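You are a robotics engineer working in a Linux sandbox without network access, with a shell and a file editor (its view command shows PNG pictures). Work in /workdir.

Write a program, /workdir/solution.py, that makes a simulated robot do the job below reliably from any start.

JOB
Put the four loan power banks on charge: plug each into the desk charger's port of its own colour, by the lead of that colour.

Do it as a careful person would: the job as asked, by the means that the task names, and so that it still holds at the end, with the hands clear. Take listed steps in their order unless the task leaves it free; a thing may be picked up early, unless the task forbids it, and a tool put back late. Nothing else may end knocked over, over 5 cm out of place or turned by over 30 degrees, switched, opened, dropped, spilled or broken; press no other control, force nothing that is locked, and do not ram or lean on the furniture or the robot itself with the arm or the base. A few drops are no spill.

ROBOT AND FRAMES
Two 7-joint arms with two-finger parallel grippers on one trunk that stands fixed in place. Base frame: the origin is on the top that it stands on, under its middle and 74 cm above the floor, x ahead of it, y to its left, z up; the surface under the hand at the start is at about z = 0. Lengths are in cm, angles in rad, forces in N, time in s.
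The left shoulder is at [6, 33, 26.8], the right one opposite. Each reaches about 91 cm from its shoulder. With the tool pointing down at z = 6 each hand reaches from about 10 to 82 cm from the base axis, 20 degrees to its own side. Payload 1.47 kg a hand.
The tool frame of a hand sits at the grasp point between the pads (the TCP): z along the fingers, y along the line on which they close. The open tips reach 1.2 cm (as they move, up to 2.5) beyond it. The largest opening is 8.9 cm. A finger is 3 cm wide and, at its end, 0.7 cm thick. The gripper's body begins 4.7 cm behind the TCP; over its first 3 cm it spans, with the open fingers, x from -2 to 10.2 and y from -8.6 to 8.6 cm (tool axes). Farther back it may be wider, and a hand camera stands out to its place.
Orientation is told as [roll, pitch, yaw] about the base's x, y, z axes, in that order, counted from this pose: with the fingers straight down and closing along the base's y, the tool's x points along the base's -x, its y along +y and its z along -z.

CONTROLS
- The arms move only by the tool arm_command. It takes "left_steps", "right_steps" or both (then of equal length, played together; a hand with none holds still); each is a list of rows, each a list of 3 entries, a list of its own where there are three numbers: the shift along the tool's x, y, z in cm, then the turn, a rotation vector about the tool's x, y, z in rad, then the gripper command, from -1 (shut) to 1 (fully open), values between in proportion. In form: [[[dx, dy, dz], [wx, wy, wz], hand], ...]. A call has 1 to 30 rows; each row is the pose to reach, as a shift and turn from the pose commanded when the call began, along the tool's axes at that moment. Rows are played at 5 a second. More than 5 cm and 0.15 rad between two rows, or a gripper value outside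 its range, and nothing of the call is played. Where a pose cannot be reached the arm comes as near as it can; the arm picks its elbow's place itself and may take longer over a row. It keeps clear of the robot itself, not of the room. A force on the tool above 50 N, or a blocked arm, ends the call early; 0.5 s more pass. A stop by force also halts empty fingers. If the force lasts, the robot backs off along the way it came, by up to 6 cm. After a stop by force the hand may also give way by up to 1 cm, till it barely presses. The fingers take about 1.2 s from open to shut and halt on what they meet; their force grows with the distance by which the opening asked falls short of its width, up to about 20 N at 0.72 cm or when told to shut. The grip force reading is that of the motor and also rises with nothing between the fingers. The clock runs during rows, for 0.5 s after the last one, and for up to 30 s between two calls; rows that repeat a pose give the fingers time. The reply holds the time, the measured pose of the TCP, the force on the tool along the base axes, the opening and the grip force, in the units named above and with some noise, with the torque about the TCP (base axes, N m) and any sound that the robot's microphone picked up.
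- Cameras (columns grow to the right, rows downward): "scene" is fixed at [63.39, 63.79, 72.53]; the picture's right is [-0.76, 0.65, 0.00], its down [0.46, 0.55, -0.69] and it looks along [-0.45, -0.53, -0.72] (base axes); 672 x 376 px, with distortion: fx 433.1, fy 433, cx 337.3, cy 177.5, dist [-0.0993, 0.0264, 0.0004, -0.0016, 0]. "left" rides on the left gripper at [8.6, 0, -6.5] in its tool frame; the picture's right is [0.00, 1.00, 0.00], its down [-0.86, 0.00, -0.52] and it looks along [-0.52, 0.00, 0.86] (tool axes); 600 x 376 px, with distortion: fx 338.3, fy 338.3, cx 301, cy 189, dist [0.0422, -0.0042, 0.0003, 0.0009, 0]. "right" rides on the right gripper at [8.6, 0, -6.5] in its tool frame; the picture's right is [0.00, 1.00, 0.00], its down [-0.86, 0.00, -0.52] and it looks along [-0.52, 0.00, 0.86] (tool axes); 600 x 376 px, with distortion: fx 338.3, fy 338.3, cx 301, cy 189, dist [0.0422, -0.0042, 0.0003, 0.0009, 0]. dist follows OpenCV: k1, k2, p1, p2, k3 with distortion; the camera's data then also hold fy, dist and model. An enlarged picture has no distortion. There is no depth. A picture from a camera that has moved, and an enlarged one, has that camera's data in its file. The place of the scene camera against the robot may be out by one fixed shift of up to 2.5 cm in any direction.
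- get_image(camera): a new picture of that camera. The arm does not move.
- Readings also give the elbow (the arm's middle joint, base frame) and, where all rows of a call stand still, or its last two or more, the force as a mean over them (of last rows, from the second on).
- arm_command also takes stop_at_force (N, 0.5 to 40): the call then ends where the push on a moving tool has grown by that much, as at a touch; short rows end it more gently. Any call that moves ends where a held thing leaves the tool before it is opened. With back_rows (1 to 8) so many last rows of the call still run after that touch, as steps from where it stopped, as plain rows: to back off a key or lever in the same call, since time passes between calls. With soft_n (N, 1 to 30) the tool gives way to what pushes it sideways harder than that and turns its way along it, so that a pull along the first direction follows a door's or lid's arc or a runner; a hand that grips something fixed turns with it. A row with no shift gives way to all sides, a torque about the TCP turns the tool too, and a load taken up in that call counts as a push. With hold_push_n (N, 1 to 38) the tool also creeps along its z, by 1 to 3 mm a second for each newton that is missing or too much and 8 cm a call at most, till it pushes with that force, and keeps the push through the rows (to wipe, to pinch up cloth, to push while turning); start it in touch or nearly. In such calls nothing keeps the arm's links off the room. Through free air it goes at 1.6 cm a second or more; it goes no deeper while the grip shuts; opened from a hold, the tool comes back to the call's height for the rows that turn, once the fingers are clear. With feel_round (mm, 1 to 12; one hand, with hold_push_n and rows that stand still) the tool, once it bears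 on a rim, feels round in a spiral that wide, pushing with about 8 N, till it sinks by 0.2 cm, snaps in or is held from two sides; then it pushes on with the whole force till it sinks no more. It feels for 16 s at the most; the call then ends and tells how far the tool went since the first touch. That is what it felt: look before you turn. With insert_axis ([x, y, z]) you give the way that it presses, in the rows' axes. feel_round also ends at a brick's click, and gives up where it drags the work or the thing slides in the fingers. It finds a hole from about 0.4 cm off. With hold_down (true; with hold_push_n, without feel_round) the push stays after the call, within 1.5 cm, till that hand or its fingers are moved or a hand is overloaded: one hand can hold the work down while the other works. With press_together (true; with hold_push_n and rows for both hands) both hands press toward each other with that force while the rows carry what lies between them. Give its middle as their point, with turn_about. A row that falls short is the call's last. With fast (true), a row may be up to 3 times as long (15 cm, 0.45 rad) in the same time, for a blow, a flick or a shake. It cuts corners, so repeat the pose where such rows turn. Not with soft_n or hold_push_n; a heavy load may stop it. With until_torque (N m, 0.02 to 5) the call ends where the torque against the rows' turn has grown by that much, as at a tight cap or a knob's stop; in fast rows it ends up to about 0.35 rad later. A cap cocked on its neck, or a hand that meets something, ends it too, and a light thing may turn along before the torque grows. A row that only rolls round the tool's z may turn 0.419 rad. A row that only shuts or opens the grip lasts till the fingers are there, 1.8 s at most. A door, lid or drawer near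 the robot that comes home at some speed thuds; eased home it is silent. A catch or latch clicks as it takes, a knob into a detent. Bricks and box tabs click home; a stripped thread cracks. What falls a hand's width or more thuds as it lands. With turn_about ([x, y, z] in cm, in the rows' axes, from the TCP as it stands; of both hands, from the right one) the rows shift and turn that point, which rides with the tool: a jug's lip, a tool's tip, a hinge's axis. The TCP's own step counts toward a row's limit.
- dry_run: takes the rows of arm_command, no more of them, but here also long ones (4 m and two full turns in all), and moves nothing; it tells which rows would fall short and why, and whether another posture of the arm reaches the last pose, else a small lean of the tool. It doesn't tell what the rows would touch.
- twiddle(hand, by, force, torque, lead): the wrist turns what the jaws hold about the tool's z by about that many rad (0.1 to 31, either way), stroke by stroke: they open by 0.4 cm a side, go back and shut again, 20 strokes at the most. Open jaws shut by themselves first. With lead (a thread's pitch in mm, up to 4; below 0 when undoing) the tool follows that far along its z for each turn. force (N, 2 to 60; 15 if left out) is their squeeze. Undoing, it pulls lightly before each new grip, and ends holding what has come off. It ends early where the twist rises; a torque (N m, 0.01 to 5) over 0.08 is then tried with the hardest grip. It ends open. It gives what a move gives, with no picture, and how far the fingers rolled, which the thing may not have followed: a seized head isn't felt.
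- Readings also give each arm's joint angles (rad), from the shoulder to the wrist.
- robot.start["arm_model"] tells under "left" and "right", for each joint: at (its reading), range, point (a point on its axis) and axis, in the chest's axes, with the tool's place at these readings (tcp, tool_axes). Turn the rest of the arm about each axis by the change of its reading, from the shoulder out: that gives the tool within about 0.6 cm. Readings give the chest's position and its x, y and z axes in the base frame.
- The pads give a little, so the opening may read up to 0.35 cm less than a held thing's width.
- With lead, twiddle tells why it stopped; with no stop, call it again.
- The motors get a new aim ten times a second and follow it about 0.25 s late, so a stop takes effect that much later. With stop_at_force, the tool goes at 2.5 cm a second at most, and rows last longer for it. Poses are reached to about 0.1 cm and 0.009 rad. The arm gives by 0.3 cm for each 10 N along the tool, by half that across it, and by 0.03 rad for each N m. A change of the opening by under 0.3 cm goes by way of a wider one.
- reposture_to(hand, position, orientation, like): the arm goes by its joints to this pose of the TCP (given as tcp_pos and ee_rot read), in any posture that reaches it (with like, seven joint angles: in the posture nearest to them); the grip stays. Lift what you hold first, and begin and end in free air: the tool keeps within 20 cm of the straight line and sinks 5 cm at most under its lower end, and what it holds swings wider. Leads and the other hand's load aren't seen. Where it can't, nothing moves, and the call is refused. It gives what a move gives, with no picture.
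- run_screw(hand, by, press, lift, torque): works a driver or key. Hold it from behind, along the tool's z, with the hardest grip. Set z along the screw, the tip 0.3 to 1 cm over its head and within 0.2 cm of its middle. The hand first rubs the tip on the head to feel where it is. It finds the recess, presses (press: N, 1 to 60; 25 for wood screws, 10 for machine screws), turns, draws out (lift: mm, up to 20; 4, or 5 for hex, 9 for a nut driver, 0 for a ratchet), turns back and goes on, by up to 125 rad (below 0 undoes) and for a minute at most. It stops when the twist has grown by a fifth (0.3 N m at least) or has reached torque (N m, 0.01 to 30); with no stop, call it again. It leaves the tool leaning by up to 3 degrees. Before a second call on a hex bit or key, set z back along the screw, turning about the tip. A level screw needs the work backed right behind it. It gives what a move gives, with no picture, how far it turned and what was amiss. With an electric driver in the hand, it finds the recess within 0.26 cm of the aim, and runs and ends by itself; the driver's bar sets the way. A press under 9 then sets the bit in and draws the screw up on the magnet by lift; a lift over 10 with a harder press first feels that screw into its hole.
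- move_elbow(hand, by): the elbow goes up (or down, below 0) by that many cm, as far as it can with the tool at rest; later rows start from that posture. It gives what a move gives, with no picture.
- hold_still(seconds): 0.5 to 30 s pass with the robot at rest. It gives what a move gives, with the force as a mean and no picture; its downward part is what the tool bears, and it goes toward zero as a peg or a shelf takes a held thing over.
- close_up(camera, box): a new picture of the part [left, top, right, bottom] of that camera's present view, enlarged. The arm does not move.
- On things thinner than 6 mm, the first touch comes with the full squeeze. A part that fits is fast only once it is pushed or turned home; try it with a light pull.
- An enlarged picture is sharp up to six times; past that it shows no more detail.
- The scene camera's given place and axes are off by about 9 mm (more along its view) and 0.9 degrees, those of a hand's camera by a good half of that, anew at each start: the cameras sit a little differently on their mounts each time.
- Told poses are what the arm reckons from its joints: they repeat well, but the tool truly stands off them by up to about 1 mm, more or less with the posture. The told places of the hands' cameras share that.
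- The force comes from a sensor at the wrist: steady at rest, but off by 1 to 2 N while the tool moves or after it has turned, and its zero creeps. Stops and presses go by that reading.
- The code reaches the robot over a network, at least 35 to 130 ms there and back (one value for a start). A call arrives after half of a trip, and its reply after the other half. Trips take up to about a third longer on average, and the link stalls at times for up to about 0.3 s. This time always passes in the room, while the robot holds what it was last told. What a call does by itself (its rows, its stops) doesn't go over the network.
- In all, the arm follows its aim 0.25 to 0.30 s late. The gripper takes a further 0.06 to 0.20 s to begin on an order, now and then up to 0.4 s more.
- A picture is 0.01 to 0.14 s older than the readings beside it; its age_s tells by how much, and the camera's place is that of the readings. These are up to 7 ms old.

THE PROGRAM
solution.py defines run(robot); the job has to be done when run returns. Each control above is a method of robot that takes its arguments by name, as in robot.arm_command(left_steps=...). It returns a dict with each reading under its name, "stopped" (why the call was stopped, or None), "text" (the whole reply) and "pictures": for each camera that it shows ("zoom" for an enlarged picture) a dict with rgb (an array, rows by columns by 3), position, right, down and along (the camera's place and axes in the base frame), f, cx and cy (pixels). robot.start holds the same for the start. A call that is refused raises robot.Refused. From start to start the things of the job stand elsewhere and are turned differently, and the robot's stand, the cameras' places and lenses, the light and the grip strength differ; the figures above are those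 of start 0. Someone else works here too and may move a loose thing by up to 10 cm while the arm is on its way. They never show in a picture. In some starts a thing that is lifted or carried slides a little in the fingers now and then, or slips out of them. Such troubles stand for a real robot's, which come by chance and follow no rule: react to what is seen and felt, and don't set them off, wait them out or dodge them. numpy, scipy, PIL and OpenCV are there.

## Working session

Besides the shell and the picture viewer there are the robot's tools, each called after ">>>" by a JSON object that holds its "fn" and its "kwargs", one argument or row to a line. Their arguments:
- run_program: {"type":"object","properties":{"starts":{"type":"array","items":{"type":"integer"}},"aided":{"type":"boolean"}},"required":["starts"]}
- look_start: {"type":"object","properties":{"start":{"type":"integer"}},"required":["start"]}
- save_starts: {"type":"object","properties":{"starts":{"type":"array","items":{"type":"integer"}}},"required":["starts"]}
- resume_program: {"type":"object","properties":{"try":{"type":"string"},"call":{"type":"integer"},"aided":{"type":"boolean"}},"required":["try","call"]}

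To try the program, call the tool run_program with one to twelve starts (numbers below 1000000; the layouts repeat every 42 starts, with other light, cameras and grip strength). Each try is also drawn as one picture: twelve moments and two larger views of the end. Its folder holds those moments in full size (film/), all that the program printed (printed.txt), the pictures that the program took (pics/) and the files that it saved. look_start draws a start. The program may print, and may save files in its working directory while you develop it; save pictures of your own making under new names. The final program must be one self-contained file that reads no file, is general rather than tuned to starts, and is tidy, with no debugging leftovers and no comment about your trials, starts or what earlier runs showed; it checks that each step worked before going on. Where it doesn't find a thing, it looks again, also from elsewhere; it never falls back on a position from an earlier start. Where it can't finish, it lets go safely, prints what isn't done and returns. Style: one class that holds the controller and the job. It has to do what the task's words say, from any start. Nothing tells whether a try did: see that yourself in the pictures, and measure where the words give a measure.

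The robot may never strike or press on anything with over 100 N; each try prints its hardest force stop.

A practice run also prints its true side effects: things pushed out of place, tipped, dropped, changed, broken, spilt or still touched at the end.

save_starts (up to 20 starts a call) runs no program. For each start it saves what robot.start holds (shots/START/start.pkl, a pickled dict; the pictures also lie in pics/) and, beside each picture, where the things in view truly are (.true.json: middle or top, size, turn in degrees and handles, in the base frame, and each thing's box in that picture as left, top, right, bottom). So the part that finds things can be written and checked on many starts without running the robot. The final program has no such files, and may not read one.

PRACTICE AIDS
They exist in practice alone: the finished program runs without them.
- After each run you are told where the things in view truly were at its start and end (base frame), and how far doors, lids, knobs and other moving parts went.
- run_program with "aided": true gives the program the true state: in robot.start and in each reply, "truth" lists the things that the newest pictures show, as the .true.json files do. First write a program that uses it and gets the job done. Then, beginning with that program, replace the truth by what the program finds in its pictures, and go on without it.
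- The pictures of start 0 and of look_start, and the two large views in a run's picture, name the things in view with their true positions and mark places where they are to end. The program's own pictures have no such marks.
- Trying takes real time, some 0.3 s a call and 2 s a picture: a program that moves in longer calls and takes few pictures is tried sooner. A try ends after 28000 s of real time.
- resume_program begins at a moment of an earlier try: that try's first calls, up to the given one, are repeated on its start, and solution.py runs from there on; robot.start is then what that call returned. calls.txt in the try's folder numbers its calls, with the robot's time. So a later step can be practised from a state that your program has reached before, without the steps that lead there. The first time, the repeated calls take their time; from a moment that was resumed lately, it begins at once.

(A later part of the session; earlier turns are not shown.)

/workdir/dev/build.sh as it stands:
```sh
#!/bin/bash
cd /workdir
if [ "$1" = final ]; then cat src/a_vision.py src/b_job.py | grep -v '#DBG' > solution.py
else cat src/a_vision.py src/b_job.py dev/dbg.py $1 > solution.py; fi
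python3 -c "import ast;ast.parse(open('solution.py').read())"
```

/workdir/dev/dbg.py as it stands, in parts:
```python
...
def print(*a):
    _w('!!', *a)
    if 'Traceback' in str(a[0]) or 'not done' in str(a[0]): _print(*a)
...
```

>>> {"fn": "run_program", "kwargs": {
  "starts": [1003,2417,5290,8861,13577,27194,48302,76641,150223,333019,604870,912345],
  "aided": false
}}

```text
start 1003: the program ran to its end; ended at 489 s after 369 calls; force stops 0; side effects: none; picture: runs/026_start1003/film.png
truly, at the start (base frame, cm): blue charging lead middle [21.8, 46.5, 0.2]; wide blue plug middle [31.8, 53.1, 0.5], turned -71.0 degrees; small blue plug middle [33.6, 47.4, 0.4], turned -71.0 degrees; red charging lead middle [39.7, 26.8, 2.5]; wide red plug middle [32.9, 35.7, 0.5], turned 39.0 degrees; small red plug middle [37.7, 39.4, 0.4], turned 39.0 degrees; yellow charging lead middle [29.6, 12.3, 0.2]; wide yellow plug middle [33.7, 1.0, 0.5], turned -175.0 degrees; small yellow plug middle [27.7, 0.6, 0.4], turned -175.0 degrees; green charging lead middle [21.9, -22.7, 0.2]; wide green plug middle [32.5, -17.2, 0.5], turned -77.0 degrees; small green plug middle [33.7, -23.1, 0.4], turned -77.0 degrees
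truly, at the end (base frame, cm): blue charging lead middle [30.3, -0.1, 1.8]; wide blue plug middle [41.8, 4.9, 4.2], turned -90.0 degrees; small blue plug middle [41.6, -4.5, 4.2], turned -90.0 degrees; red charging lead middle [31.5, 20.3, 2.7]; wide red plug middle [41.8, 11.7, 4.2], turned -90.0 degrees; small red plug middle [41.6, 33.5, 4.2], turned 90.0 degrees; yellow charging lead middle [32.6, 18.5, 2.2]; wide yellow plug middle [41.8, 15.1, 4.2], turned -90.0 degrees; small yellow plug middle [41.6, 24.5, 4.2], turned -90.0 degrees; green charging lead middle [30.7, -2.4, 1.6]; wide green plug middle [41.8, 8.3, 4.2], turned -90.0 degrees; small green plug middle [41.6, -13.5, 4.2], turned -90.0 degrees
attempt red failed: the right hand did not get through: stopped in row 8 (right hand): the held thing left the tool; the commanded pose is now the measured one
all four power banks are on charge

start 2417: the program ran to its end; ended at 443 s after 372 calls; force stops 0; side effects: none; picture: runs/026_start2417/film.png
truly, at the start (base frame, cm): blue charging lead middle [24.6, 37.5, 0.2]; wide blue plug middle [36.3, 35.2, 0.5], turned -116.0 degrees; small blue plug middle [33.6, 29.9, 0.4], turned -116.0 degrees; red charging lead middle [32.9, 6.1, 0.2]; wide red plug middle [26.2, 16.0, 0.5], turned 20.0 degrees; small red plug middle [31.9, 17.8, 0.4], turned 20.0 degrees; yellow charging lead middle [36.1, -13.4, 0.2]; wide yellow plug middle [37.4, -26.0, 0.5], turned 157.0 degrees; small yellow plug middle [31.9, -23.5, 0.4], turned 157.0 degrees; green charging lead middle [23.7, -34.8, 0.2]; wide green plug middle [35.6, -33.4, 0.5], turned -98.0 degrees; small green plug middle [34.6, -39.3, 0.4], turned -98.0 degrees
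truly, at the end (base frame, cm): blue charging lead middle [30.3, -10.2, 1.8]; wide blue plug middle [41.8, -5.1, 4.2], turned -90.0 degrees; small blue plug middle [41.6, -14.5, 4.2], turned -90.0 degrees; red charging lead middle [34.3, 9.7, 2.3]; wide red plug middle [41.8, 1.7, 4.2], turned -90.0 degrees; small red plug middle [41.6, 23.5, 4.2], turned -90.0 degrees; yellow charging lead middle [32.2, 9.6, 2.1]; wide yellow plug middle [41.8, 5.1, 4.2], turned -90.0 degrees; small yellow plug middle [41.6, 14.5, 4.2], turned -90.0 degrees; green charging lead middle [30.7, -12.4, 1.6]; wide green plug middle [41.8, -1.7, 4.2], turned -90.0 degrees; small green plug middle [41.6, -23.5, 4.2], turned -90.0 degrees
all four power banks are on charge

start 5290: the program ran to its end; ended at 441 s after 357 calls; force stops 0; side effects: none; picture: runs/026_start5290/film.png
truly, at the start (base frame, cm): blue charging lead middle [29.8, 37.6, 0.2]; wide blue plug middle [40.3, 43.3, 0.5], turned -76.0 degrees; small blue plug middle [41.6, 37.4, 0.4], turned -76.0 degrees; red charging lead middle [32.1, 0.3, 0.2]; small red plug middle [31.4, 12.1, 0.4], turned 18.0 degrees; yellow charging lead middle [36.3, 0.0, 0.4]; wide yellow plug middle [33.6, -12.8, 0.5], turned 149.0 degrees; small yellow plug middle [28.5, -9.6, 0.4], turned 149.0 degrees; green charging lead middle [32.0, -37.2, 0.2]; wide green plug middle [43.6, -34.5, 0.5], turned -92.0 degrees; small green plug middle [43.3, -40.5, 0.4], turned -92.0 degrees
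truly, at the end (base frame, cm): blue charging lead middle [30.3, -10.1, 1.8]; wide blue plug middle [41.8, -5.1, 4.2], turned -90.0 degrees; small blue plug middle [41.6, -14.5, 4.2], turned -90.0 degrees; red charging lead middle [37.9, 11.5, 2.5]; wide red plug middle [41.8, 1.7, 4.2], turned -90.0 degrees; small red plug middle [41.6, 23.5, 4.2], turned -90.0 degrees; yellow charging lead middle [33.7, 14.7, 1.9]; wide yellow plug middle [41.8, 5.1, 4.2], turned -90.0 degrees; small yellow plug middle [41.6, 14.5, 4.2], turned -90.0 degrees; green charging lead middle [30.7, -12.5, 1.6]; wide green plug middle [41.8, -1.7, 4.2], turned -90.0 degrees; small green plug middle [41.6, -23.5, 4.2], turned -90.0 degrees
all four power banks are on charge

start 8861: the program ran to its end; ended at 423 s after 359 calls; force stops 0; side effects: none; picture: runs/026_start8861/film.png
truly, at the start (base frame, cm): blue charging lead middle [22.7, 30.6, 0.2]; wide blue plug middle [34.6, 29.3, 0.5], turned -111.0 degrees; small blue plug middle [32.3, 23.7, 0.4], turned -111.0 degrees; red charging lead middle [27.0, 3.0, 0.2]; wide red plug middle [30.3, 14.5, 0.5], turned -31.0 degrees; small red plug middle [35.4, 11.3, 0.4], turned -31.0 degrees; yellow charging lead middle [36.6, -20.0, 0.2]; wide yellow plug middle [39.7, -32.5, 0.5], turned 159.0 degrees; small yellow plug middle [34.2, -30.2, 0.4], turned 159.0 degrees; green charging lead middle [26.7, -52.4, 0.2]; wide green plug middle [33.9, -42.9, 0.5], turned -52.0 degrees; small green plug middle [37.5, -47.7, 0.4], turned -52.0 degrees
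truly, at the end (base frame, cm): blue charging lead middle [30.2, -14.1, 1.8]; wide blue plug middle [41.8, -10.1, 4.2], turned -90.0 degrees; small blue plug middle [41.6, -19.5, 4.2], turned -90.0 degrees; red charging lead middle [34.0, 4.6, 2.3]; wide red plug middle [41.8, -3.3, 4.2], turned -90.0 degrees; small red plug middle [41.6, 18.5, 4.2], turned -90.0 degrees; yellow charging lead middle [32.2, 3.0, 2.2]; wide yellow plug middle [41.8, 0.1, 4.2], turned -90.0 degrees; small yellow plug middle [41.6, 9.5, 4.2], turned -90.0 degrees; green charging lead middle [35.4, -12.8, 2.7]; wide green plug middle [41.8, -6.7, 4.2], turned -90.0 degrees; small green plug middle [41.6, -28.5, 4.2], turned -90.0 degrees
all four power banks are on charge

start 13577: the program ran to its end; ended at 472 s after 370 calls; force stops 0; side effects: none; picture: runs/026_start13577/film.png
truly, at the start (base frame, cm): blue charging lead middle [37.1, 41.7, 0.2]; wide blue plug middle [46.3, 48.8, 0.5], turned -59.0 degrees; small blue plug middle [49.2, 43.6, 0.4], turned -59.0 degrees; red charging lead middle [30.7, 21.8, 0.2]; wide red plug middle [21.7, 29.6, 0.5], turned 35.0 degrees; small red plug middle [26.7, 32.9, 0.4], turned 35.0 degrees; yellow charging lead middle [34.7, 1.8, 0.2]; wide yellow plug middle [32.6, -10.3, 0.5], turned 150.0 degrees; small yellow plug middle [27.5, -7.2, 0.4], turned 150.0 degrees; green charging lead middle [20.7, -24.4, 0.2]; wide green plug middle [32.7, -23.8, 0.5], turned -102.0 degrees; small green plug middle [31.3, -29.7, 0.4], turned -102.0 degrees
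truly, at the end (base frame, cm): blue charging lead middle [30.3, 1.3, 1.8]; wide blue plug middle [41.8, 4.9, 4.2], turned -90.0 degrees; small blue plug middle [41.6, -4.5, 4.2], turned -90.0 degrees; red charging lead middle [33.9, 19.5, 2.5]; wide red plug middle [41.8, 11.7, 4.2], turned -90.0 degrees; small red plug middle [41.6, 33.5, 4.2], turned -90.0 degrees; yellow charging lead middle [32.4, 20.5, 2.1]; wide yellow plug middle [41.8, 15.1, 4.2], turned -90.0 degrees; small yellow plug middle [41.6, 24.5, 4.2], turned -90.0 degrees; green charging lead middle [30.7, -2.4, 1.6]; wide green plug middle [41.8, 8.3, 4.2], turned -90.0 degrees; small green plug middle [41.6, -13.5, 4.2], turned -90.0 degrees
all four power banks are on charge

start 27194: the program ran to its end; ended at 375 s after 323 calls; force stops 0; side effects: none; picture: runs/026_start27194/film.png
truly, at the start (base frame, cm): blue charging lead middle [21.8, 42.6, 0.2]; wide blue plug middle [33.3, 39.3, 0.5], turned -120.0 degrees; small blue plug middle [30.1, 34.2, 0.4], turned -120.0 degrees; red charging lead middle [31.6, 10.7, 0.2]; wide red plug middle [30.1, 22.6, 0.5], turned -7.0 degrees; small red plug middle [36.0, 21.7, 0.4], turned -7.0 degrees; yellow charging lead middle [28.4, -7.1, 0.2]; wide yellow plug middle [35.6, -16.7, 0.5], turned -157.0 degrees; small yellow plug middle [30.0, -18.8, 0.4], turned -157.0 degrees; green charging lead middle [25.1, -27.9, 0.2]; wide green plug middle [37.5, -28.1, 0.5], turned -123.0 degrees; small green plug middle [34.2, -33.1, 0.4], turned -123.0 degrees
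truly, at the end (base frame, cm): blue charging lead middle [30.2, -9.7, 1.8]; wide blue plug middle [41.8, -5.1, 4.2], turned -90.0 degrees; small blue plug middle [41.6, -14.5, 4.2], turned -90.0 degrees; red charging lead middle [34.0, 10.7, 2.5]; wide red plug middle [41.8, 1.7, 4.2], turned -90.0 degrees; small red plug middle [41.6, 23.5, 4.2], turned -90.0 degrees; yellow charging lead middle [32.5, 11.2, 2.1]; wide yellow plug middle [41.8, 5.1, 4.2], turned -90.0 degrees; small yellow plug middle [41.6, 14.5, 4.2], turned -90.0 degrees; green charging lead middle [31.0, -14.2, 1.6]; wide green plug middle [41.8, -1.7, 4.2], turned -90.0 degrees; small green plug middle [41.6, -23.5, 4.2], turned -90.0 degrees
all four power banks are on charge

start 48302: the program ran to its end; ended at 1446 s after 1152 calls; force stops 0; side effects: none; picture: runs/026_start48302/film.png
truly, at the start (base frame, cm): blue charging lead middle [30.9, 29.3, 0.2]; wide blue plug middle [38.2, 38.8, 0.5], turned -52.0 degrees; small blue plug middle [41.7, 34.0, 0.4], turned -52.0 degrees; red charging lead middle [33.1, 14.6, 0.2]; wide red plug middle [32.2, 26.4, 0.5], turned -10.0 degrees; small red plug middle [38.1, 25.4, 0.4], turned -10.0 degrees; yellow charging lead middle [33.2, -12.8, 0.2]; wide yellow plug middle [37.2, -24.1, 0.5], turned -175.0 degrees; small yellow plug middle [31.2, -24.4, 0.4], turned -175.0 degrees; green charging lead middle [22.5, -49.1, 0.2]; wide green plug middle [31.4, -41.1, 0.5], turned -63.0 degrees; small green plug middle [34.0, -46.5, 0.4], turned -63.0 degrees
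truly, at the end (base frame, cm): blue charging lead middle [31.1, -10.0, 3.6]; wide blue plug middle [41.8, -5.1, 4.2], turned -90.0 degrees; small blue plug middle [41.6, -14.5, 4.1], turned -90.0 degrees; red charging lead middle [32.0, 13.8, 2.7]; wide red plug middle [41.8, 1.7, 4.2], turned -90.0 degrees; small red plug middle [41.6, 23.5, 4.3], turned 90.0 degrees; yellow charging lead middle [34.4, 5.8, 3.1]; wide yellow plug middle [41.8, 5.1, 4.2], turned -90.0 degrees; small yellow plug middle [41.6, 14.5, 4.2], turned -90.0 degrees; green charging lead middle [30.7, -12.9, 1.7]; wide green plug middle [41.8, -1.7, 4.2], turned -90.0 degrees; small green plug middle [41.6, -23.5, 4.2], turned -90.0 degrees
attempt red failed: the plug cannot be made out in the fingers
attempt red failed: the plug sits badly in the fingers
attempt red failed: the left hand did not get through: stopped in row 6 (left hand): the held thing left the tool; the commanded pose is now the measured one
attempt blue failed: the plug cannot be made out in the fingers
attempt blue failed: the left hand did not get through: stopped in row 7 (left hand): the held thing left the tool; the commanded pose is now the measured one
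attempt blue failed: the plug cannot be made out in the fingers
attempt red failed: the grip missed: the fingers shut to 0.00 cm
attempt red failed: the grip missed: the fingers shut to 0.13 cm
attempt red failed: the grip missed: the fingers shut to 0.36 cm
attempt blue failed: the plug does not lie as it was seen
attempt blue failed: the plug does not lie as it was seen
attempt blue failed: the plug sits badly in the fingers
wide red plug: it does not sit flush in its port
attempt red failed: the plug sits badly in the fingers
attempt red failed: the plug sits badly in the fingers
attempt red failed: the plug sits badly in the fingers
attempt blue failed: the grip missed: the fingers shut to 0.00 cm
attempt red failed: the plug cannot be made out in the fingers
attempt red failed: the plug has slipped from the grip
all four power banks are on charge

start 76641: the program ran to its end; ended at 468 s after 382 calls; force stops 0; side effects: none; picture: runs/026_start76641/film.png
truly, at the start (base frame, cm): blue charging lead middle [38.4, 44.2, 0.2]; wide blue plug middle [49.9, 41.2, 0.5], turned -119.0 degrees; small blue plug middle [46.9, 36.1, 0.4], turned -119.0 degrees; red charging lead middle [32.8, 12.6, 0.2]; wide red plug middle [33.9, 24.5, 0.5], turned -20.0 degrees; small red plug middle [39.5, 22.3, 0.4], turned -20.0 degrees; yellow charging lead middle [36.1, -2.9, 0.2]; wide yellow plug middle [40.2, -14.8, 0.5], turned 174.0 degrees; small yellow plug middle [34.2, -13.9, 0.4], turned 174.0 degrees; green charging lead middle [31.2, -46.9, 0.2]; wide green plug middle [41.7, -41.1, 0.5], turned -76.0 degrees; small green plug middle [43.0, -46.9, 0.4], turned -76.0 degrees
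truly, at the end (base frame, cm): blue charging lead middle [30.3, -10.2, 1.8]; wide blue plug middle [41.8, -5.1, 4.2], turned -90.0 degrees; small blue plug middle [41.6, -14.5, 4.2], turned -90.0 degrees; red charging lead middle [35.6, 11.4, 2.5]; wide red plug middle [41.8, 1.7, 4.2], turned -90.0 degrees; small red plug middle [41.6, 23.5, 4.2], turned -90.0 degrees; yellow charging lead middle [34.4, 13.9, 1.9]; wide yellow plug middle [41.8, 5.1, 4.2], turned -90.0 degrees; small yellow plug middle [41.6, 14.5, 4.2], turned -90.0 degrees; green charging lead middle [30.7, -12.5, 1.6]; wide green plug middle [41.8, -1.7, 4.2], turned -90.0 degrees; small green plug middle [41.6, -23.5, 4.2], turned -90.0 degrees
all four power banks are on charge

start 150223: the program ran to its end; ended at 645 s after 499 calls; force stops 0; side effects: none; picture: runs/026_start150223/film.png
truly, at the start (base frame, cm): blue charging lead middle [43.7, 32.3, 0.2]; wide blue plug middle [55.1, 35.7, 0.5], turned -88.0 degrees; small blue plug middle [55.2, 29.7, 0.4], turned -88.0 degrees; red charging lead middle [30.7, -3.5, 0.2]; wide red plug middle [34.0, 8.0, 0.5], turned -31.0 degrees; small red plug middle [39.1, 4.8, 0.4], turned -31.0 degrees; yellow charging lead middle [41.4, -7.3, 4.0]; wide yellow plug middle [38.3, -18.3, 0.5], turned 144.0 degrees; small yellow plug middle [33.6, -14.6, 0.4], turned 144.0 degrees; green charging lead middle [31.1, -53.1, 0.2]; wide green plug middle [41.9, -48.0, 0.5], turned -79.0 degrees; small green plug middle [42.8, -53.9, 0.4], turned -79.0 degrees
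truly, at the end (base frame, cm): blue charging lead middle [30.2, -15.6, 1.8]; wide blue plug middle [41.7, -10.1, 4.2], turned -90.0 degrees; small blue plug middle [41.6, -19.6, 4.2], turned -90.0 degrees; red charging lead middle [33.3, 6.6, 4.1]; wide red plug middle [41.8, -3.3, 4.2], turned -90.0 degrees; small red plug middle [41.6, 18.4, 4.2], turned -89.0 degrees; yellow charging lead middle [37.9, 6.6, 2.5]; wide yellow plug middle [41.8, 0.1, 4.2], turned -90.0 degrees; small yellow plug middle [41.6, 9.5, 4.2], turned -90.0 degrees; green charging lead middle [30.7, -17.5, 1.6]; wide green plug middle [41.8, -6.7, 4.2], turned -90.0 degrees; small green plug middle [41.6, -28.5, 4.2], turned -90.0 degrees
small red plug: it does not sit flush in its port
attempt red failed: the fingers do not get down far enough
all four power banks are on charge

start 333019: the program ran to its end; ended at 448 s after 355 calls; force stops 0; side effects: none; picture: runs/026_start333019/film.png
truly, at the start (base frame, cm): blue charging lead middle [21.1, 30.4, 0.2]; wide blue plug middle [32.8, 32.9, 0.5], turned -92.0 degrees; small blue plug middle [32.4, 26.9, 0.4], turned -92.0 degrees; red charging lead middle [36.1, -3.2, 0.2]; wide red plug middle [32.6, 7.7, 0.5], turned 15.0 degrees; small red plug middle [38.5, 9.0, 0.4], turned 15.0 degrees; yellow charging lead middle [36.5, -18.7, 0.2]; wide yellow plug middle [39.1, -31.3, 0.5], turned 159.0 degrees; small yellow plug middle [33.5, -29.0, 0.4], turned 159.0 degrees; green charging lead middle [20.6, -52.3, 0.2]; wide green plug middle [28.1, -42.9, 0.5], turned -53.0 degrees; small green plug middle [31.5, -47.8, 0.4], turned -53.0 degrees
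truly, at the end (base frame, cm): blue charging lead middle [30.2, -19.0, 1.8]; wide blue plug middle [41.8, -15.1, 4.2], turned -90.0 degrees; small blue plug middle [41.6, -24.5, 4.2], turned -90.0 degrees; red charging lead middle [33.7, 0.2, 2.7]; wide red plug middle [41.8, -8.3, 4.2], turned -90.0 degrees; small red plug middle [41.6, 13.5, 4.2], turned -90.0 degrees; yellow charging lead middle [32.0, -0.6, 2.2]; wide yellow plug middle [41.8, -4.9, 4.2], turned -90.0 degrees; small yellow plug middle [41.6, 4.5, 4.2], turned -90.0 degrees; green charging lead middle [30.7, -22.8, 1.6]; wide green plug middle [41.7, -11.7, 4.2], turned -91.0 degrees; small green plug middle [41.6, -33.5, 4.2], turned -90.0 degrees
all four power banks are on charge

start 604870: the program ran to its end; ended at 602 s after 418 calls; force stops 0; side effects: none; picture: runs/026_start604870/film.png
truly, at the start (base frame, cm): blue charging lead middle [24.5, 32.7, 0.2]; wide blue plug middle [32.0, 42.1, 0.5], turned -53.0 degrees; small blue plug middle [35.4, 37.2, 0.4], turned -53.0 degrees; red charging lead middle [29.0, 12.3, 0.3]; wide red plug middle [19.7, 20.2, 0.5], turned 39.0 degrees; small red plug middle [24.9, 23.2, 0.4], turned 33.0 degrees; yellow charging lead middle [32.3, 1.6, 0.3]; wide yellow plug middle [38.9, -8.4, 0.5], turned -160.0 degrees; small yellow plug middle [33.2, -10.2, 0.4], turned -162.0 degrees; green charging lead middle [36.4, -34.6, 0.2]; wide green plug middle [43.9, -25.2, 0.5], turned -53.0 degrees; small green plug middle [47.4, -30.2, 0.4], turned -53.0 degrees
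truly, at the end (base frame, cm): blue charging lead middle [30.3, 0.0, 1.8]; wide blue plug middle [41.8, 4.9, 4.2], turned -90.0 degrees; small blue plug middle [41.6, -4.5, 4.2], turned -90.0 degrees; red charging lead middle [36.0, 20.1, 1.7]; wide red plug middle [41.8, 11.7, 4.2], turned -90.0 degrees; small red plug middle [41.6, 33.5, 4.2], turned -90.0 degrees; yellow charging lead middle [35.1, 19.6, 2.0]; wide yellow plug middle [41.8, 15.1, 4.2], turned -90.0 degrees; small yellow plug middle [41.6, 24.5, 4.2], turned -90.0 degrees; green charging lead middle [30.7, -2.4, 1.6]; wide green plug middle [41.8, 8.3, 4.2], turned -90.0 degrees; small green plug middle [41.6, -13.5, 4.2], turned -90.0 degrees
all four power banks are on charge

start 912345: the program ran to its end; ended at 460 s after 362 calls; force stops 0; side effects: none; picture: runs/026_start912345/film.png
truly, at the start (base frame, cm): blue charging lead middle [44.3, 49.2, 0.2]; wide blue plug middle [55.2, 54.1, 0.5], turned -80.0 degrees; small blue plug middle [56.1, 48.2, 0.4], turned -80.0 degrees; red charging lead middle [34.6, 14.4, 0.2]; wide red plug middle [28.8, 24.9, 0.5], turned 14.0 degrees; small red plug middle [34.7, 26.2, 0.4], turned 14.0 degrees; yellow charging lead middle [34.3, 7.2, 0.4]; wide yellow plug middle [39.2, 0.6, 0.5], turned 149.0 degrees; small yellow plug middle [34.1, 3.8, 0.4], turned 149.0 degrees; green charging lead middle [33.0, -23.0, 0.2]; wide green plug middle [44.5, -26.5, 0.5], turned -122.0 degrees; small green plug middle [41.2, -31.5, 0.4], turned -122.0 degrees
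truly, at the end (base frame, cm): blue charging lead middle [30.3, -0.2, 1.8]; wide blue plug middle [41.8, 4.9, 4.2], turned -90.0 degrees; small blue plug middle [41.6, -4.5, 4.2], turned -90.0 degrees; red charging lead middle [33.9, 19.9, 2.4]; wide red plug middle [41.8, 11.7, 4.2], turned -90.0 degrees; small red plug middle [41.6, 33.5, 4.2], turned -90.0 degrees; yellow charging lead middle [35.7, 18.2, 2.8]; wide yellow plug middle [41.8, 15.1, 4.2], turned -90.0 degrees; small yellow plug middle [41.6, 24.5, 4.2], turned -90.0 degrees; green charging lead middle [30.7, -2.5, 1.6]; wide green plug middle [41.8, 8.3, 4.2], turned -90.0 degrees; small green plug middle [41.6, -13.5, 4.2], turned -90.0 degrees
all four power banks are on charge
```

View /workdir/runs/026_start48302/film.png

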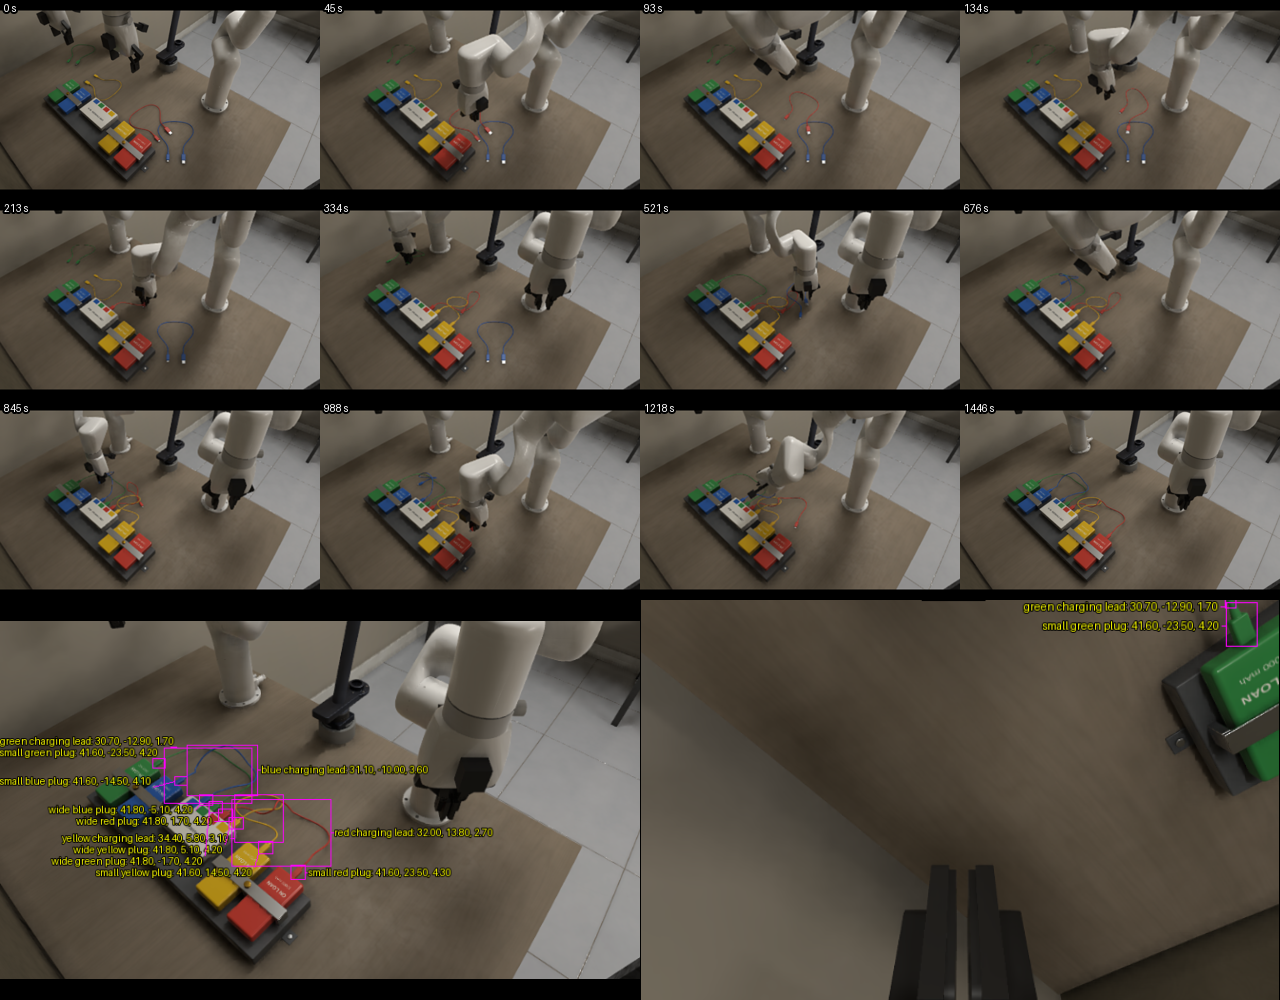

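```bash
cd /workdir; ls runs/026_start48302 runs/026_start48302/film; ls runs/026_start48302/pics | wc -l; ls runs/026_start48302/pics | head -8; head -30 runs/026_start48302/calls.txt; cat dev/dbg.py
```

```text
runs/026_start48302:
calls.txt
film
film.png
pics
printed.txt
solution.py

runs/026_start48302/film:
00_0s.png
01_45s.png
02_93s.png
03_134s.png
04_213s.png
05_334s.png
06_521s.png
07_676s.png
08_845s.png
09_988s.png
10_1218s.png
11_1446s.png
618
000_left.json
000_left.png
000_right.json
000_right.png
000_scene.json
000_scene.png
003_zoom.json
003_zoom.png
1 1.9 s reposture_to
2 3.6 s reposture_to
3 3.7 s close_up
4 5.0 s reposture_to
5 5.9 s arm_command
6 6.1 s close_up
7 7.9 s reposture_to
8 8.9 s arm_command
9 9.0 s close_up
10 10.6 s arm_command
11 11.8 s reposture_to
12 12.8 s arm_command
13 12.8 s close_up
14 14.9 s reposture_to
15 14.9 s close_up
16 17.5 s reposture_to
17 17.6 s get_image
18 19.2 s reposture_to
19 20.7 s arm_command
20 20.8 s get_image
21 21.0 s close_up
22 21.2 s close_up
23 21.5 s close_up
24 21.7 s close_up
25 23.8 s reposture_to
26 25.6 s reposture_to
27 25.7 s close_up
28 27.0 s reposture_to
29 28.0 s arm_command
30 28.1 s close_up

# ---- development wrapper
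import pickle as _pk, time as _tm, traceback as _tb
np.set_printoptions(precision=3, suppress=True, linewidth=200)
_L = dict(n=0, t=0, notes=[], calls=[], f=None)
_print = print
def print(*a):
    _w('!!', *a)
    if 'Traceback' in str(a[0]) or 'not done' in str(a[0]): _print(*a)
def _w(*a):
    if _L['f'] is None: _L['f'] = open('notes.txt', 'w')
    _print(f"[{_L['n']} {_L['t']:.0f}s]", *[round(float(x), 3) if isinstance(x, (float, np.floating)) else x for x in a], file=_L['f'], flush=True)
def note(*a, view=None, **k):
    _w(*a)
    if view is not None:
        _L['notes'].append(dict(n=getattr(view, 'n', None), args=a, origin=view.origin, axes=view.axes, focal=view.focal, centre=view.centre, dist=view.dist, white=view.white, **k))
_mv = make_view
def make_view(picture, mount, white):
    v = _mv(picture, mount, white); v.n = picture.get('n', 0); v.white = white
    return v
class _Rob:
    def __init__(s, r): s._r = r; s.start = r.start; s.Refused = r.Refused
    def __getattr__(s, name):
        def call(**k):
            t = _tm.time(); r = getattr(s._r, name)(**k); _L['n'] += 1; _L['t'] = r.get('time_s', _L['t'])
            pics = {}
            for c, p in r.get('pictures', {}).items():
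                p['n'] = _L['n']; pics[c] = dict(p, rgb=cv2.imencode('.jpg', p['rgb'][..., ::-1], [1, 97, cv2.IMWRITE_JPEG_SAMPLING_FACTOR, cv2.IMWRITE_JPEG_SAMPLING_FACTOR_444])[1])
            _L['calls'].append((name, k, dict(r, pictures=pics), _tm.time() - t))
            if r.get('heard') and r['heard'] != 'snap': _w('HEARD', r['heard'])
            if r.get('stopped') and 'as much as was asked' not in r['stopped']: _w('STOP', r['stopped'])
            return r
        return call
def run(robot):
    t = _tm.time(); c = _tm.process_time()
    try:
        job = ChargingJob(_Rob(robot))
        if 'tweak' in globals(): tweak(job)
        job.run()
        _print('seated', len(job.seated), 'real %.0f cpu %.0f' % (_tm.time() - t, _tm.process_time() - c))
    except Exception:
        print(_tb.format_exc())
    finally:
        _pk.dump(dict(notes=_L['notes'], calls=_L['calls']), open('log.pkl', 'wb'))
```

```bash
cd /workdir && cp -r src src_026 && dev/build.sh && python3 -c "print([n%42 for n in [1003, 2417, 5290, 8861, 13577, 27194, 48302, 76641, 150223, 333019, 604870, 912345]])"
```

```text
[37, 23, 40, 41, 11, 20, 2, 33, 31, 1, 28, 21]
```

>>> {"fn": "run_program", "kwargs": {
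  "starts": [48302,1003,150223,604870,771204,409118,95530,286647,530071,17388,864209,333777],
  "aided": true
}}

```text
start 48302: the program ran to its end; ended at 1197 s after 956 calls; force stops 0; side effects: none; picture: runs/027_start48302/film.png
truly, at the start (base frame, cm): blue charging lead middle [30.9, 29.3, 0.2]; wide blue plug middle [38.2, 38.8, 0.5], turned -52.0 degrees; small blue plug middle [41.7, 34.0, 0.4], turned -52.0 degrees; red charging lead middle [33.1, 14.6, 0.2]; wide red plug middle [32.2, 26.4, 0.5], turned -10.0 degrees; small red plug middle [38.1, 25.4, 0.4], turned -10.0 degrees; yellow charging lead middle [33.2, -12.8, 0.2]; wide yellow plug middle [37.2, -24.1, 0.5], turned -175.0 degrees; small yellow plug middle [31.2, -24.4, 0.4], turned -175.0 degrees; green charging lead middle [22.5, -49.1, 0.2]; wide green plug middle [31.4, -41.1, 0.5], turned -63.0 degrees; small green plug middle [34.0, -46.5, 0.4], turned -63.0 degrees
truly, at the end (base frame, cm): blue charging lead middle [30.3, -9.1, 1.8]; wide blue plug middle [41.8, -5.1, 4.2], turned -90.0 degrees; small blue plug middle [41.6, -14.5, 4.2], turned -90.0 degrees; red charging lead middle [25.3, 7.0, 1.3]; wide red plug middle [41.8, 1.7, 4.2], turned -90.0 degrees; small red plug middle [25.8, 2.5, 0.4], turned -88.0 degrees; yellow charging lead middle [32.7, 10.4, 2.0]; wide yellow plug middle [41.8, 5.1, 4.2], turned -90.0 degrees; small yellow plug middle [41.6, 14.5, 4.2], turned -90.0 degrees; green charging lead middle [30.7, -12.5, 1.6]; wide green plug middle [41.8, -1.7, 4.2], turned -90.0 degrees; small green plug middle [41.6, -23.5, 4.2], turned -90.0 degrees
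not done: the small red plug is not in its port
seated 7 real 1838 cpu 31

start 1003: the program ran to its end; ended at 481 s after 369 calls; force stops 0; side effects: none; picture: runs/027_start1003/film.png
truly, at the start (base frame, cm): blue charging lead middle [21.8, 46.5, 0.2]; wide blue plug middle [31.8, 53.1, 0.5], turned -71.0 degrees; small blue plug middle [33.6, 47.4, 0.4], turned -71.0 degrees; red charging lead middle [39.7, 26.8, 2.5]; wide red plug middle [32.9, 35.7, 0.5], turned 39.0 degrees; small red plug middle [37.7, 39.4, 0.4], turned 39.0 degrees; yellow charging lead middle [29.6, 12.3, 0.2]; wide yellow plug middle [33.7, 1.0, 0.5], turned -175.0 degrees; small yellow plug middle [27.7, 0.6, 0.4], turned -175.0 degrees; green charging lead middle [21.9, -22.7, 0.2]; wide green plug middle [32.5, -17.2, 0.5], turned -77.0 degrees; small green plug middle [33.7, -23.1, 0.4], turned -77.0 degrees
truly, at the end (base frame, cm): blue charging lead middle [30.3, -0.1, 1.8]; wide blue plug middle [41.8, 4.9, 4.2], turned -90.0 degrees; small blue plug middle [41.6, -4.5, 4.2], turned -90.0 degrees; red charging lead middle [31.6, 20.5, 2.8]; wide red plug middle [41.8, 11.7, 4.2], turned -90.0 degrees; small red plug middle [41.6, 33.5, 4.2], turned 90.0 degrees; yellow charging lead middle [32.6, 18.6, 2.1]; wide yellow plug middle [41.8, 15.1, 4.2], turned -90.0 degrees; small yellow plug middle [41.6, 24.5, 4.2], turned -90.0 degrees; green charging lead middle [30.7, -2.4, 1.6]; wide green plug middle [41.8, 8.3, 4.2], turned -90.0 degrees; small green plug middle [41.6, -13.5, 4.2], turned -90.0 degrees
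seated 8 real 662 cpu 14

start 150223: the program ran to its end; ended at 786 s after 585 calls; force stops 0; side effects: none; picture: runs/027_start150223/film.png
truly, at the start (base frame, cm): blue charging lead middle [43.7, 32.3, 0.2]; wide blue plug middle [55.1, 35.7, 0.5], turned -88.0 degrees; small blue plug middle [55.2, 29.7, 0.4], turned -88.0 degrees; red charging lead middle [30.7, -3.5, 0.2]; wide red plug middle [34.0, 8.0, 0.5], turned -31.0 degrees; small red plug middle [39.1, 4.8, 0.4], turned -31.0 degrees; yellow charging lead middle [41.4, -7.3, 4.0]; wide yellow plug middle [38.3, -18.3, 0.5], turned 144.0 degrees; small yellow plug middle [33.6, -14.6, 0.4], turned 144.0 degrees; green charging lead middle [31.1, -53.1, 0.2]; wide green plug middle [41.9, -48.0, 0.5], turned -79.0 degrees; small green plug middle [42.8, -53.9, 0.4], turned -79.0 degrees
truly, at the end (base frame, cm): blue charging lead middle [30.2, -15.5, 1.8]; wide blue plug middle [41.8, -10.1, 4.2], turned -90.0 degrees; small blue plug middle [41.6, -19.5, 4.2], turned -90.0 degrees; red charging lead middle [36.6, 2.4, 3.8]; wide red plug middle [41.8, -3.3, 4.2], turned -90.0 degrees; small red plug middle [41.6, 18.4, 4.2], turned -88.0 degrees; yellow charging lead middle [33.0, 7.5, 2.9]; wide yellow plug middle [41.8, 0.1, 4.2], turned -90.0 degrees; small yellow plug middle [41.6, 9.5, 4.2], turned -90.0 degrees; green charging lead middle [30.7, -17.5, 1.7]; wide green plug middle [41.8, -6.7, 4.2], turned -90.0 degrees; small green plug middle [41.6, -28.5, 4.2], turned -90.0 degrees
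seated 8 real 1057 cpu 24

start 604870: the program ran to its end; ended at 528 s after 381 calls; force stops 0; side effects: none; picture: runs/027_start604870/film.png
truly, at the start (base frame, cm): blue charging lead middle [24.5, 32.7, 0.2]; wide blue plug middle [32.0, 42.1, 0.5], turned -53.0 degrees; small blue plug middle [35.4, 37.2, 0.4], turned -53.0 degrees; red charging lead middle [29.0, 12.3, 0.3]; wide red plug middle [19.7, 20.2, 0.5], turned 39.0 degrees; small red plug middle [24.9, 23.2, 0.4], turned 33.0 degrees; yellow charging lead middle [32.3, 1.6, 0.3]; wide yellow plug middle [38.9, -8.4, 0.5], turned -160.0 degrees; small yellow plug middle [33.2, -10.2, 0.4], turned -162.0 degrees; green charging lead middle [36.4, -34.6, 0.2]; wide green plug middle [43.9, -25.2, 0.5], turned -53.0 degrees; small green plug middle [47.4, -30.2, 0.4], turned -53.0 degrees
truly, at the end (base frame, cm): blue charging lead middle [30.3, 0.0, 1.8]; wide blue plug middle [41.8, 4.9, 4.2], turned -90.0 degrees; small blue plug middle [41.6, -4.5, 4.2], turned -90.0 degrees; red charging lead middle [36.4, 20.9, 2.3]; wide red plug middle [41.8, 11.7, 4.2], turned -90.0 degrees; small red plug middle [41.6, 33.5, 4.2], turned -90.0 degrees; yellow charging lead middle [33.7, 24.1, 1.8]; wide yellow plug middle [41.8, 15.1, 4.2], turned -90.0 degrees; small yellow plug middle [41.6, 24.5, 4.2], turned -90.0 degrees; green charging lead middle [30.7, -2.4, 1.6]; wide green plug middle [41.8, 8.3, 4.2], turned -90.0 degrees; small green plug middle [41.6, -13.5, 4.2], turned -90.0 degrees
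seated 8 real 728 cpu 18

start 771204: the program ran to its end; ended at 351 s after 308 calls; force stops 0; side effects: none; picture: runs/027_start771204/film.png
truly, at the start (base frame, cm): blue charging lead middle [25.2, 37.8, 0.2]; wide blue plug middle [36.9, 40.2, 0.5], turned -93.0 degrees; small blue plug middle [36.5, 34.3, 0.4], turned -93.0 degrees; red charging lead middle [26.4, 4.7, 0.3]; wide red plug middle [23.6, 16.1, 0.5], turned 0.0 degrees; small red plug middle [29.6, 16.2, 0.4], turned 0.0 degrees; yellow charging lead middle [30.4, -1.3, 0.3]; wide yellow plug middle [39.0, -9.3, 0.5], turned -150.0 degrees; small yellow plug middle [34.0, -12.7, 0.4], turned -147.0 degrees; green charging lead middle [24.6, -42.2, 0.2]; wide green plug middle [35.9, -38.3, 0.5], turned -86.0 degrees; small green plug middle [36.2, -44.3, 0.4], turned -86.0 degrees
truly, at the end (base frame, cm): blue charging lead middle [30.3, -10.0, 1.8]; wide blue plug middle [41.8, -5.1, 4.2], turned -90.0 degrees; red charging lead middle [35.1, 10.4, 1.9]; wide red plug middle [41.8, 1.7, 4.2], turned -90.0 degrees; small red plug middle [41.6, 23.5, 4.2], turned -90.0 degrees; yellow charging lead middle [32.5, 10.2, 2.6]; wide yellow plug middle [41.8, 5.1, 4.2], turned -90.0 degrees; small yellow plug middle [41.6, 14.5, 4.2], turned -90.0 degrees; green charging lead middle [30.7, -12.5, 1.6]; wide green plug middle [41.8, -1.7, 4.2], turned -90.0 degrees; small green plug middle [41.6, -23.5, 4.2], turned -90.0 degrees
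seated 8 real 499 cpu 12

start 409118: the program ran to its end; ended at 449 s after 376 calls; force stops 0; side effects: none; picture: runs/027_start409118/film.png
truly, at the start (base frame, cm): blue charging lead middle [29.6, 44.7, 0.2]; wide blue plug middle [40.1, 50.4, 0.5], turned -76.0 degrees; small blue plug middle [41.4, 44.5, 0.4], turned -76.0 degrees; red charging lead middle [20.3, 6.8, 0.2]; wide red plug middle [17.1, 18.3, 0.5], turned 1.0 degrees; small red plug middle [23.1, 18.3, 0.4], turned 1.0 degrees; yellow charging lead middle [26.3, -0.5, 0.4]; wide yellow plug middle [33.9, -9.8, 0.5], turned -155.0 degrees; small yellow plug middle [28.4, -12.1, 0.4], turned -156.0 degrees; green charging lead middle [32.6, -34.5, 0.2]; wide green plug middle [44.3, -32.0, 0.5], turned -92.0 degrees; small green plug middle [43.9, -38.0, 0.4], turned -92.0 degrees
truly, at the end (base frame, cm): blue charging lead middle [30.3, -5.0, 1.8]; wide blue plug middle [41.8, -0.1, 4.2], turned -90.0 degrees; small blue plug middle [41.6, -9.5, 4.2], turned -90.0 degrees; red charging lead middle [35.7, 16.3, 2.5]; wide red plug middle [41.8, 6.7, 4.2], turned -90.0 degrees; small red plug middle [41.6, 28.5, 4.2], turned -90.0 degrees; yellow charging lead middle [34.2, 18.8, 1.9]; wide yellow plug middle [41.8, 10.1, 4.2], turned -90.0 degrees; small yellow plug middle [41.6, 19.5, 4.2], turned -90.0 degrees; green charging lead middle [30.7, -7.5, 1.6]; wide green plug middle [41.7, 3.3, 4.2], turned -90.0 degrees; small green plug middle [41.6, -18.5, 4.2], turned -90.0 degrees
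seated 8 real 605 cpu 16

start 95530: the program ran to its end; ended at 530 s after 414 calls; force stops 0; side effects: none; picture: runs/027_start95530/film.png
truly, at the start (base frame, cm): blue charging lead middle [22.5, 40.3, 0.2]; wide blue plug middle [34.2, 43.0, 0.5], turned -92.0 degrees; small blue plug middle [33.8, 37.0, 0.4], turned -92.0 degrees; red charging lead middle [31.1, 3.9, 0.2]; wide red plug middle [26.5, 11.1, 0.5], turned 25.0 degrees; small red plug middle [32.0, 13.4, 0.4], turned 25.0 degrees; yellow charging lead middle [33.3, -0.7, 0.2]; wide yellow plug middle [39.8, -3.1, 0.5], turned -160.0 degrees; small yellow plug middle [34.1, -5.1, 0.4], turned -160.0 degrees; green charging lead middle [29.1, -32.4, 0.2]; wide green plug middle [40.7, -35.5, 0.5], turned -120.0 degrees; small green plug middle [37.6, -40.7, 0.4], turned -120.0 degrees
truly, at the end (base frame, cm): blue charging lead middle [30.3, -5.1, 1.8]; wide blue plug middle [41.8, -0.1, 4.2], turned -90.0 degrees; small blue plug middle [41.6, -9.5, 4.2], turned -90.0 degrees; red charging lead middle [36.5, 15.4, 2.2]; wide red plug middle [41.8, 6.7, 4.2], turned -90.0 degrees; small red plug middle [41.6, 28.5, 4.2], turned -90.0 degrees; yellow charging lead middle [36.4, 16.3, 2.4]; wide yellow plug middle [41.8, 10.1, 4.2], turned -90.0 degrees; small yellow plug middle [41.6, 19.5, 4.2], turned -90.0 degrees; green charging lead middle [30.7, -7.6, 1.6]; wide green plug middle [41.8, 3.3, 4.2], turned -90.0 degrees; small green plug middle [41.6, -18.5, 4.2], turned -90.0 degrees
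seated 8 real 729 cpu 16

start 286647: the program ran to its end; ended at 454 s after 359 calls; force stops 0; side effects: none; picture: runs/027_start286647/film.png
truly, at the start (base frame, cm): blue charging lead middle [40.1, 45.6, 0.2]; wide blue plug middle [52.1, 46.1, 0.5], turned -102.0 degrees; small blue plug middle [50.6, 40.3, 0.4], turned -102.0 degrees; red charging lead middle [31.1, 14.4, 0.2]; wide red plug middle [33.9, 26.0, 0.5], turned -28.0 degrees; small red plug middle [39.1, 23.1, 0.4], turned -28.0 degrees; yellow charging lead middle [34.8, -16.8, 0.2]; wide yellow plug middle [37.6, -28.5, 0.5], turned 179.0 degrees; small yellow plug middle [31.6, -28.2, 0.4], turned 179.0 degrees; green charging lead middle [39.7, -46.8, 0.2]; wide green plug middle [51.1, -43.1, 0.5], turned -87.0 degrees; small green plug middle [51.2, -49.1, 0.4], turned -87.0 degrees
truly, at the end (base frame, cm): blue charging lead middle [30.3, -10.2, 1.8]; wide blue plug middle [41.8, -5.1, 4.2], turned -90.0 degrees; small blue plug middle [41.6, -14.5, 4.2], turned -90.0 degrees; red charging lead middle [34.1, 9.7, 2.4]; wide red plug middle [41.8, 1.7, 4.2], turned -90.0 degrees; small red plug middle [41.6, 23.5, 4.2], turned -90.0 degrees; yellow charging lead middle [32.3, 10.7, 2.1]; wide yellow plug middle [41.8, 5.1, 4.2], turned -90.0 degrees; small yellow plug middle [41.6, 14.5, 4.2], turned -90.0 degrees; green charging lead middle [30.7, -12.4, 1.6]; wide green plug middle [41.8, -1.7, 4.2], turned -90.0 degrees; small green plug middle [41.6, -23.5, 4.1], turned -90.0 degrees
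seated 8 real 608 cpu 15

start 530071: the program ran to its end; ended at 532 s after 415 calls; force stops 0; side effects: none; picture: runs/027_start530071/film.png
truly, at the start (base frame, cm): blue charging lead middle [43.7, 32.3, 0.2]; wide blue plug middle [55.1, 35.7, 0.5], turned -88.0 degrees; small blue plug middle [55.2, 29.7, 0.4], turned -88.0 degrees; red charging lead middle [30.7, -3.5, 0.2]; wide red plug middle [34.0, 8.0, 0.5], turned -31.0 degrees; small red plug middle [39.1, 4.8, 0.4], turned -31.0 degrees; yellow charging lead middle [41.4, -7.3, 4.0]; wide yellow plug middle [38.3, -18.3, 0.5], turned 144.0 degrees; small yellow plug middle [33.6, -14.6, 0.4], turned 144.0 degrees; green charging lead middle [31.1, -53.1, 0.2]; wide green plug middle [41.9, -48.0, 0.5], turned -79.0 degrees; small green plug middle [42.8, -53.9, 0.4], turned -79.0 degrees
truly, at the end (base frame, cm): blue charging lead middle [30.2, -15.2, 1.8]; wide blue plug middle [41.8, -10.1, 4.2], turned -90.0 degrees; small blue plug middle [41.6, -19.5, 4.2], turned -90.0 degrees; red charging lead middle [34.5, 3.9, 2.7]; wide red plug middle [41.8, -3.3, 4.2], turned -90.0 degrees; small red plug middle [41.6, 18.5, 4.2], turned -90.0 degrees; yellow charging lead middle [33.9, 9.6, 2.9]; wide yellow plug middle [41.8, 0.1, 4.2], turned -90.0 degrees; small yellow plug middle [41.6, 9.5, 4.2], turned -90.0 degrees; green charging lead middle [30.7, -17.5, 1.6]; wide green plug middle [41.8, -6.7, 4.2], turned -90.0 degrees; small green plug middle [41.6, -28.5, 4.2], turned -90.0 degrees
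seated 8 real 726 cpu 18

start 17388: the program ran to its end; ended at 404 s after 327 calls; force stops 0; side effects: none; picture: runs/027_start17388/film.png
truly, at the start (base frame, cm): blue charging lead middle [25.2, 37.9, 0.2]; wide blue plug middle [36.9, 40.3, 0.5], turned -93.0 degrees; small blue plug middle [36.4, 34.3, 0.4], turned -93.0 degrees; red charging lead middle [26.4, 4.7, 0.3]; wide red plug middle [23.6, 16.1, 0.5], turned 0.0 degrees; small red plug middle [29.6, 16.2, 0.4], turned 0.0 degrees; yellow charging lead middle [30.4, -1.2, 0.3]; wide yellow plug middle [39.0, -9.2, 0.5], turned -150.0 degrees; small yellow plug middle [34.1, -12.6, 0.4], turned -147.0 degrees; green charging lead middle [24.6, -42.2, 0.2]; wide green plug middle [35.9, -38.3, 0.5], turned -86.0 degrees; small green plug middle [36.2, -44.3, 0.4], turned -86.0 degrees
truly, at the end (base frame, cm): blue charging lead middle [30.3, -10.1, 1.8]; wide blue plug middle [41.8, -5.1, 4.2], turned -90.0 degrees; small blue plug middle [41.6, -14.5, 4.2], turned -90.0 degrees; red charging lead middle [35.2, 10.4, 1.9]; wide red plug middle [41.8, 1.7, 4.2], turned -90.0 degrees; small red plug middle [41.6, 23.5, 4.2], turned -90.0 degrees; yellow charging lead middle [32.4, 10.1, 2.6]; wide yellow plug middle [41.8, 5.1, 4.2], turned -90.0 degrees; small yellow plug middle [41.6, 14.5, 4.2], turned -90.0 degrees; green charging lead middle [30.7, -12.5, 1.7]; wide green plug middle [41.8, -1.7, 4.2], turned -90.0 degrees; small green plug middle [41.6, -23.5, 4.2], turned -90.0 degrees
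seated 8 real 540 cpu 14

start 864209: the program ran to its end; ended at 388 s after 332 calls; force stops 0; side effects: none; picture: runs/027_start864209/film.png
truly, at the start (base frame, cm): blue charging lead middle [36.3, 44.5, 0.2]; wide blue plug middle [48.2, 43.4, 0.5], turned -110.0 degrees; small blue plug middle [46.0, 37.8, 0.4], turned -110.0 degrees; red charging lead middle [23.8, 11.4, 0.2]; wide red plug middle [27.6, 22.7, 0.5], turned -33.0 degrees; small red plug middle [32.5, 19.4, 0.4], turned -33.0 degrees; yellow charging lead middle [29.8, -9.5, 0.2]; wide yellow plug middle [26.3, -21.0, 0.5], turned 148.0 degrees; small yellow plug middle [21.2, -17.7, 0.4], turned 148.0 degrees; green charging lead middle [26.5, -38.4, 0.2]; wide green plug middle [38.3, -40.5, 0.5], turned -115.0 degrees; small green plug middle [35.7, -45.8, 0.4], turned -115.0 degrees
truly, at the end (base frame, cm): blue charging lead middle [30.3, -10.1, 1.8]; wide blue plug middle [41.8, -5.1, 4.2], turned -90.0 degrees; small blue plug middle [41.6, -14.5, 4.2], turned -90.0 degrees; red charging lead middle [34.8, 9.3, 2.5]; wide red plug middle [41.8, 1.7, 4.2], turned -90.0 degrees; small red plug middle [41.6, 23.5, 4.2], turned -90.0 degrees; yellow charging lead middle [32.5, 11.2, 2.1]; wide yellow plug middle [41.8, 5.1, 4.2], turned -90.0 degrees; small yellow plug middle [41.6, 14.5, 4.2], turned -90.0 degrees; green charging lead middle [30.7, -12.6, 1.6]; wide green plug middle [41.8, -1.7, 4.2], turned -90.0 degrees; small green plug middle [41.6, -23.5, 4.2], turned -90.0 degrees
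seated 8 real 551 cpu 13

start 333777: the program ran to its end; ended at 461 s after 367 calls; force stops 0; side effects: none; picture: runs/027_start333777/film.png
truly, at the start (base frame, cm): blue charging lead middle [39.9, 36.7, 0.2]; wide blue plug middle [49.9, 43.3, 0.5], turned -71.0 degrees; small blue plug middle [51.7, 37.5, 0.4], turned -71.0 degrees; red charging lead middle [33.4, 0.3, 0.3]; wide red plug middle [28.4, 11.1, 0.5], turned 12.0 degrees; small red plug middle [34.3, 12.1, 0.4], turned 12.0 degrees; yellow charging lead middle [32.9, -10.3, 0.3]; wide yellow plug middle [39.6, -20.5, 0.5], turned -159.0 degrees; small yellow plug middle [33.8, -21.8, 0.4], turned -164.0 degrees; green charging lead middle [36.4, -40.1, 0.2]; wide green plug middle [48.4, -39.7, 0.5], turned -103.0 degrees; small green plug middle [46.9, -45.5, 0.4], turned -103.0 degrees
truly, at the end (base frame, cm): blue charging lead middle [30.3, -10.1, 1.8]; wide blue plug middle [41.8, -5.1, 4.2], turned -90.0 degrees; small blue plug middle [41.6, -14.5, 4.2], turned -90.0 degrees; red charging lead middle [35.3, 10.1, 2.4]; wide red plug middle [41.8, 1.7, 4.2], turned -90.0 degrees; small red plug middle [41.6, 23.5, 4.2], turned -90.0 degrees; yellow charging lead middle [34.5, 9.3, 2.2]; wide yellow plug middle [41.8, 5.1, 4.2], turned -90.0 degrees; small yellow plug middle [41.6, 14.5, 4.2], turned -90.0 degrees; green charging lead middle [30.7, -12.5, 1.7]; wide green plug middle [41.8, -1.7, 4.2], turned -90.0 degrees; small green plug middle [41.6, -23.5, 4.2], turned -90.0 degrees
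seated 8 real 618 cpu 16
```

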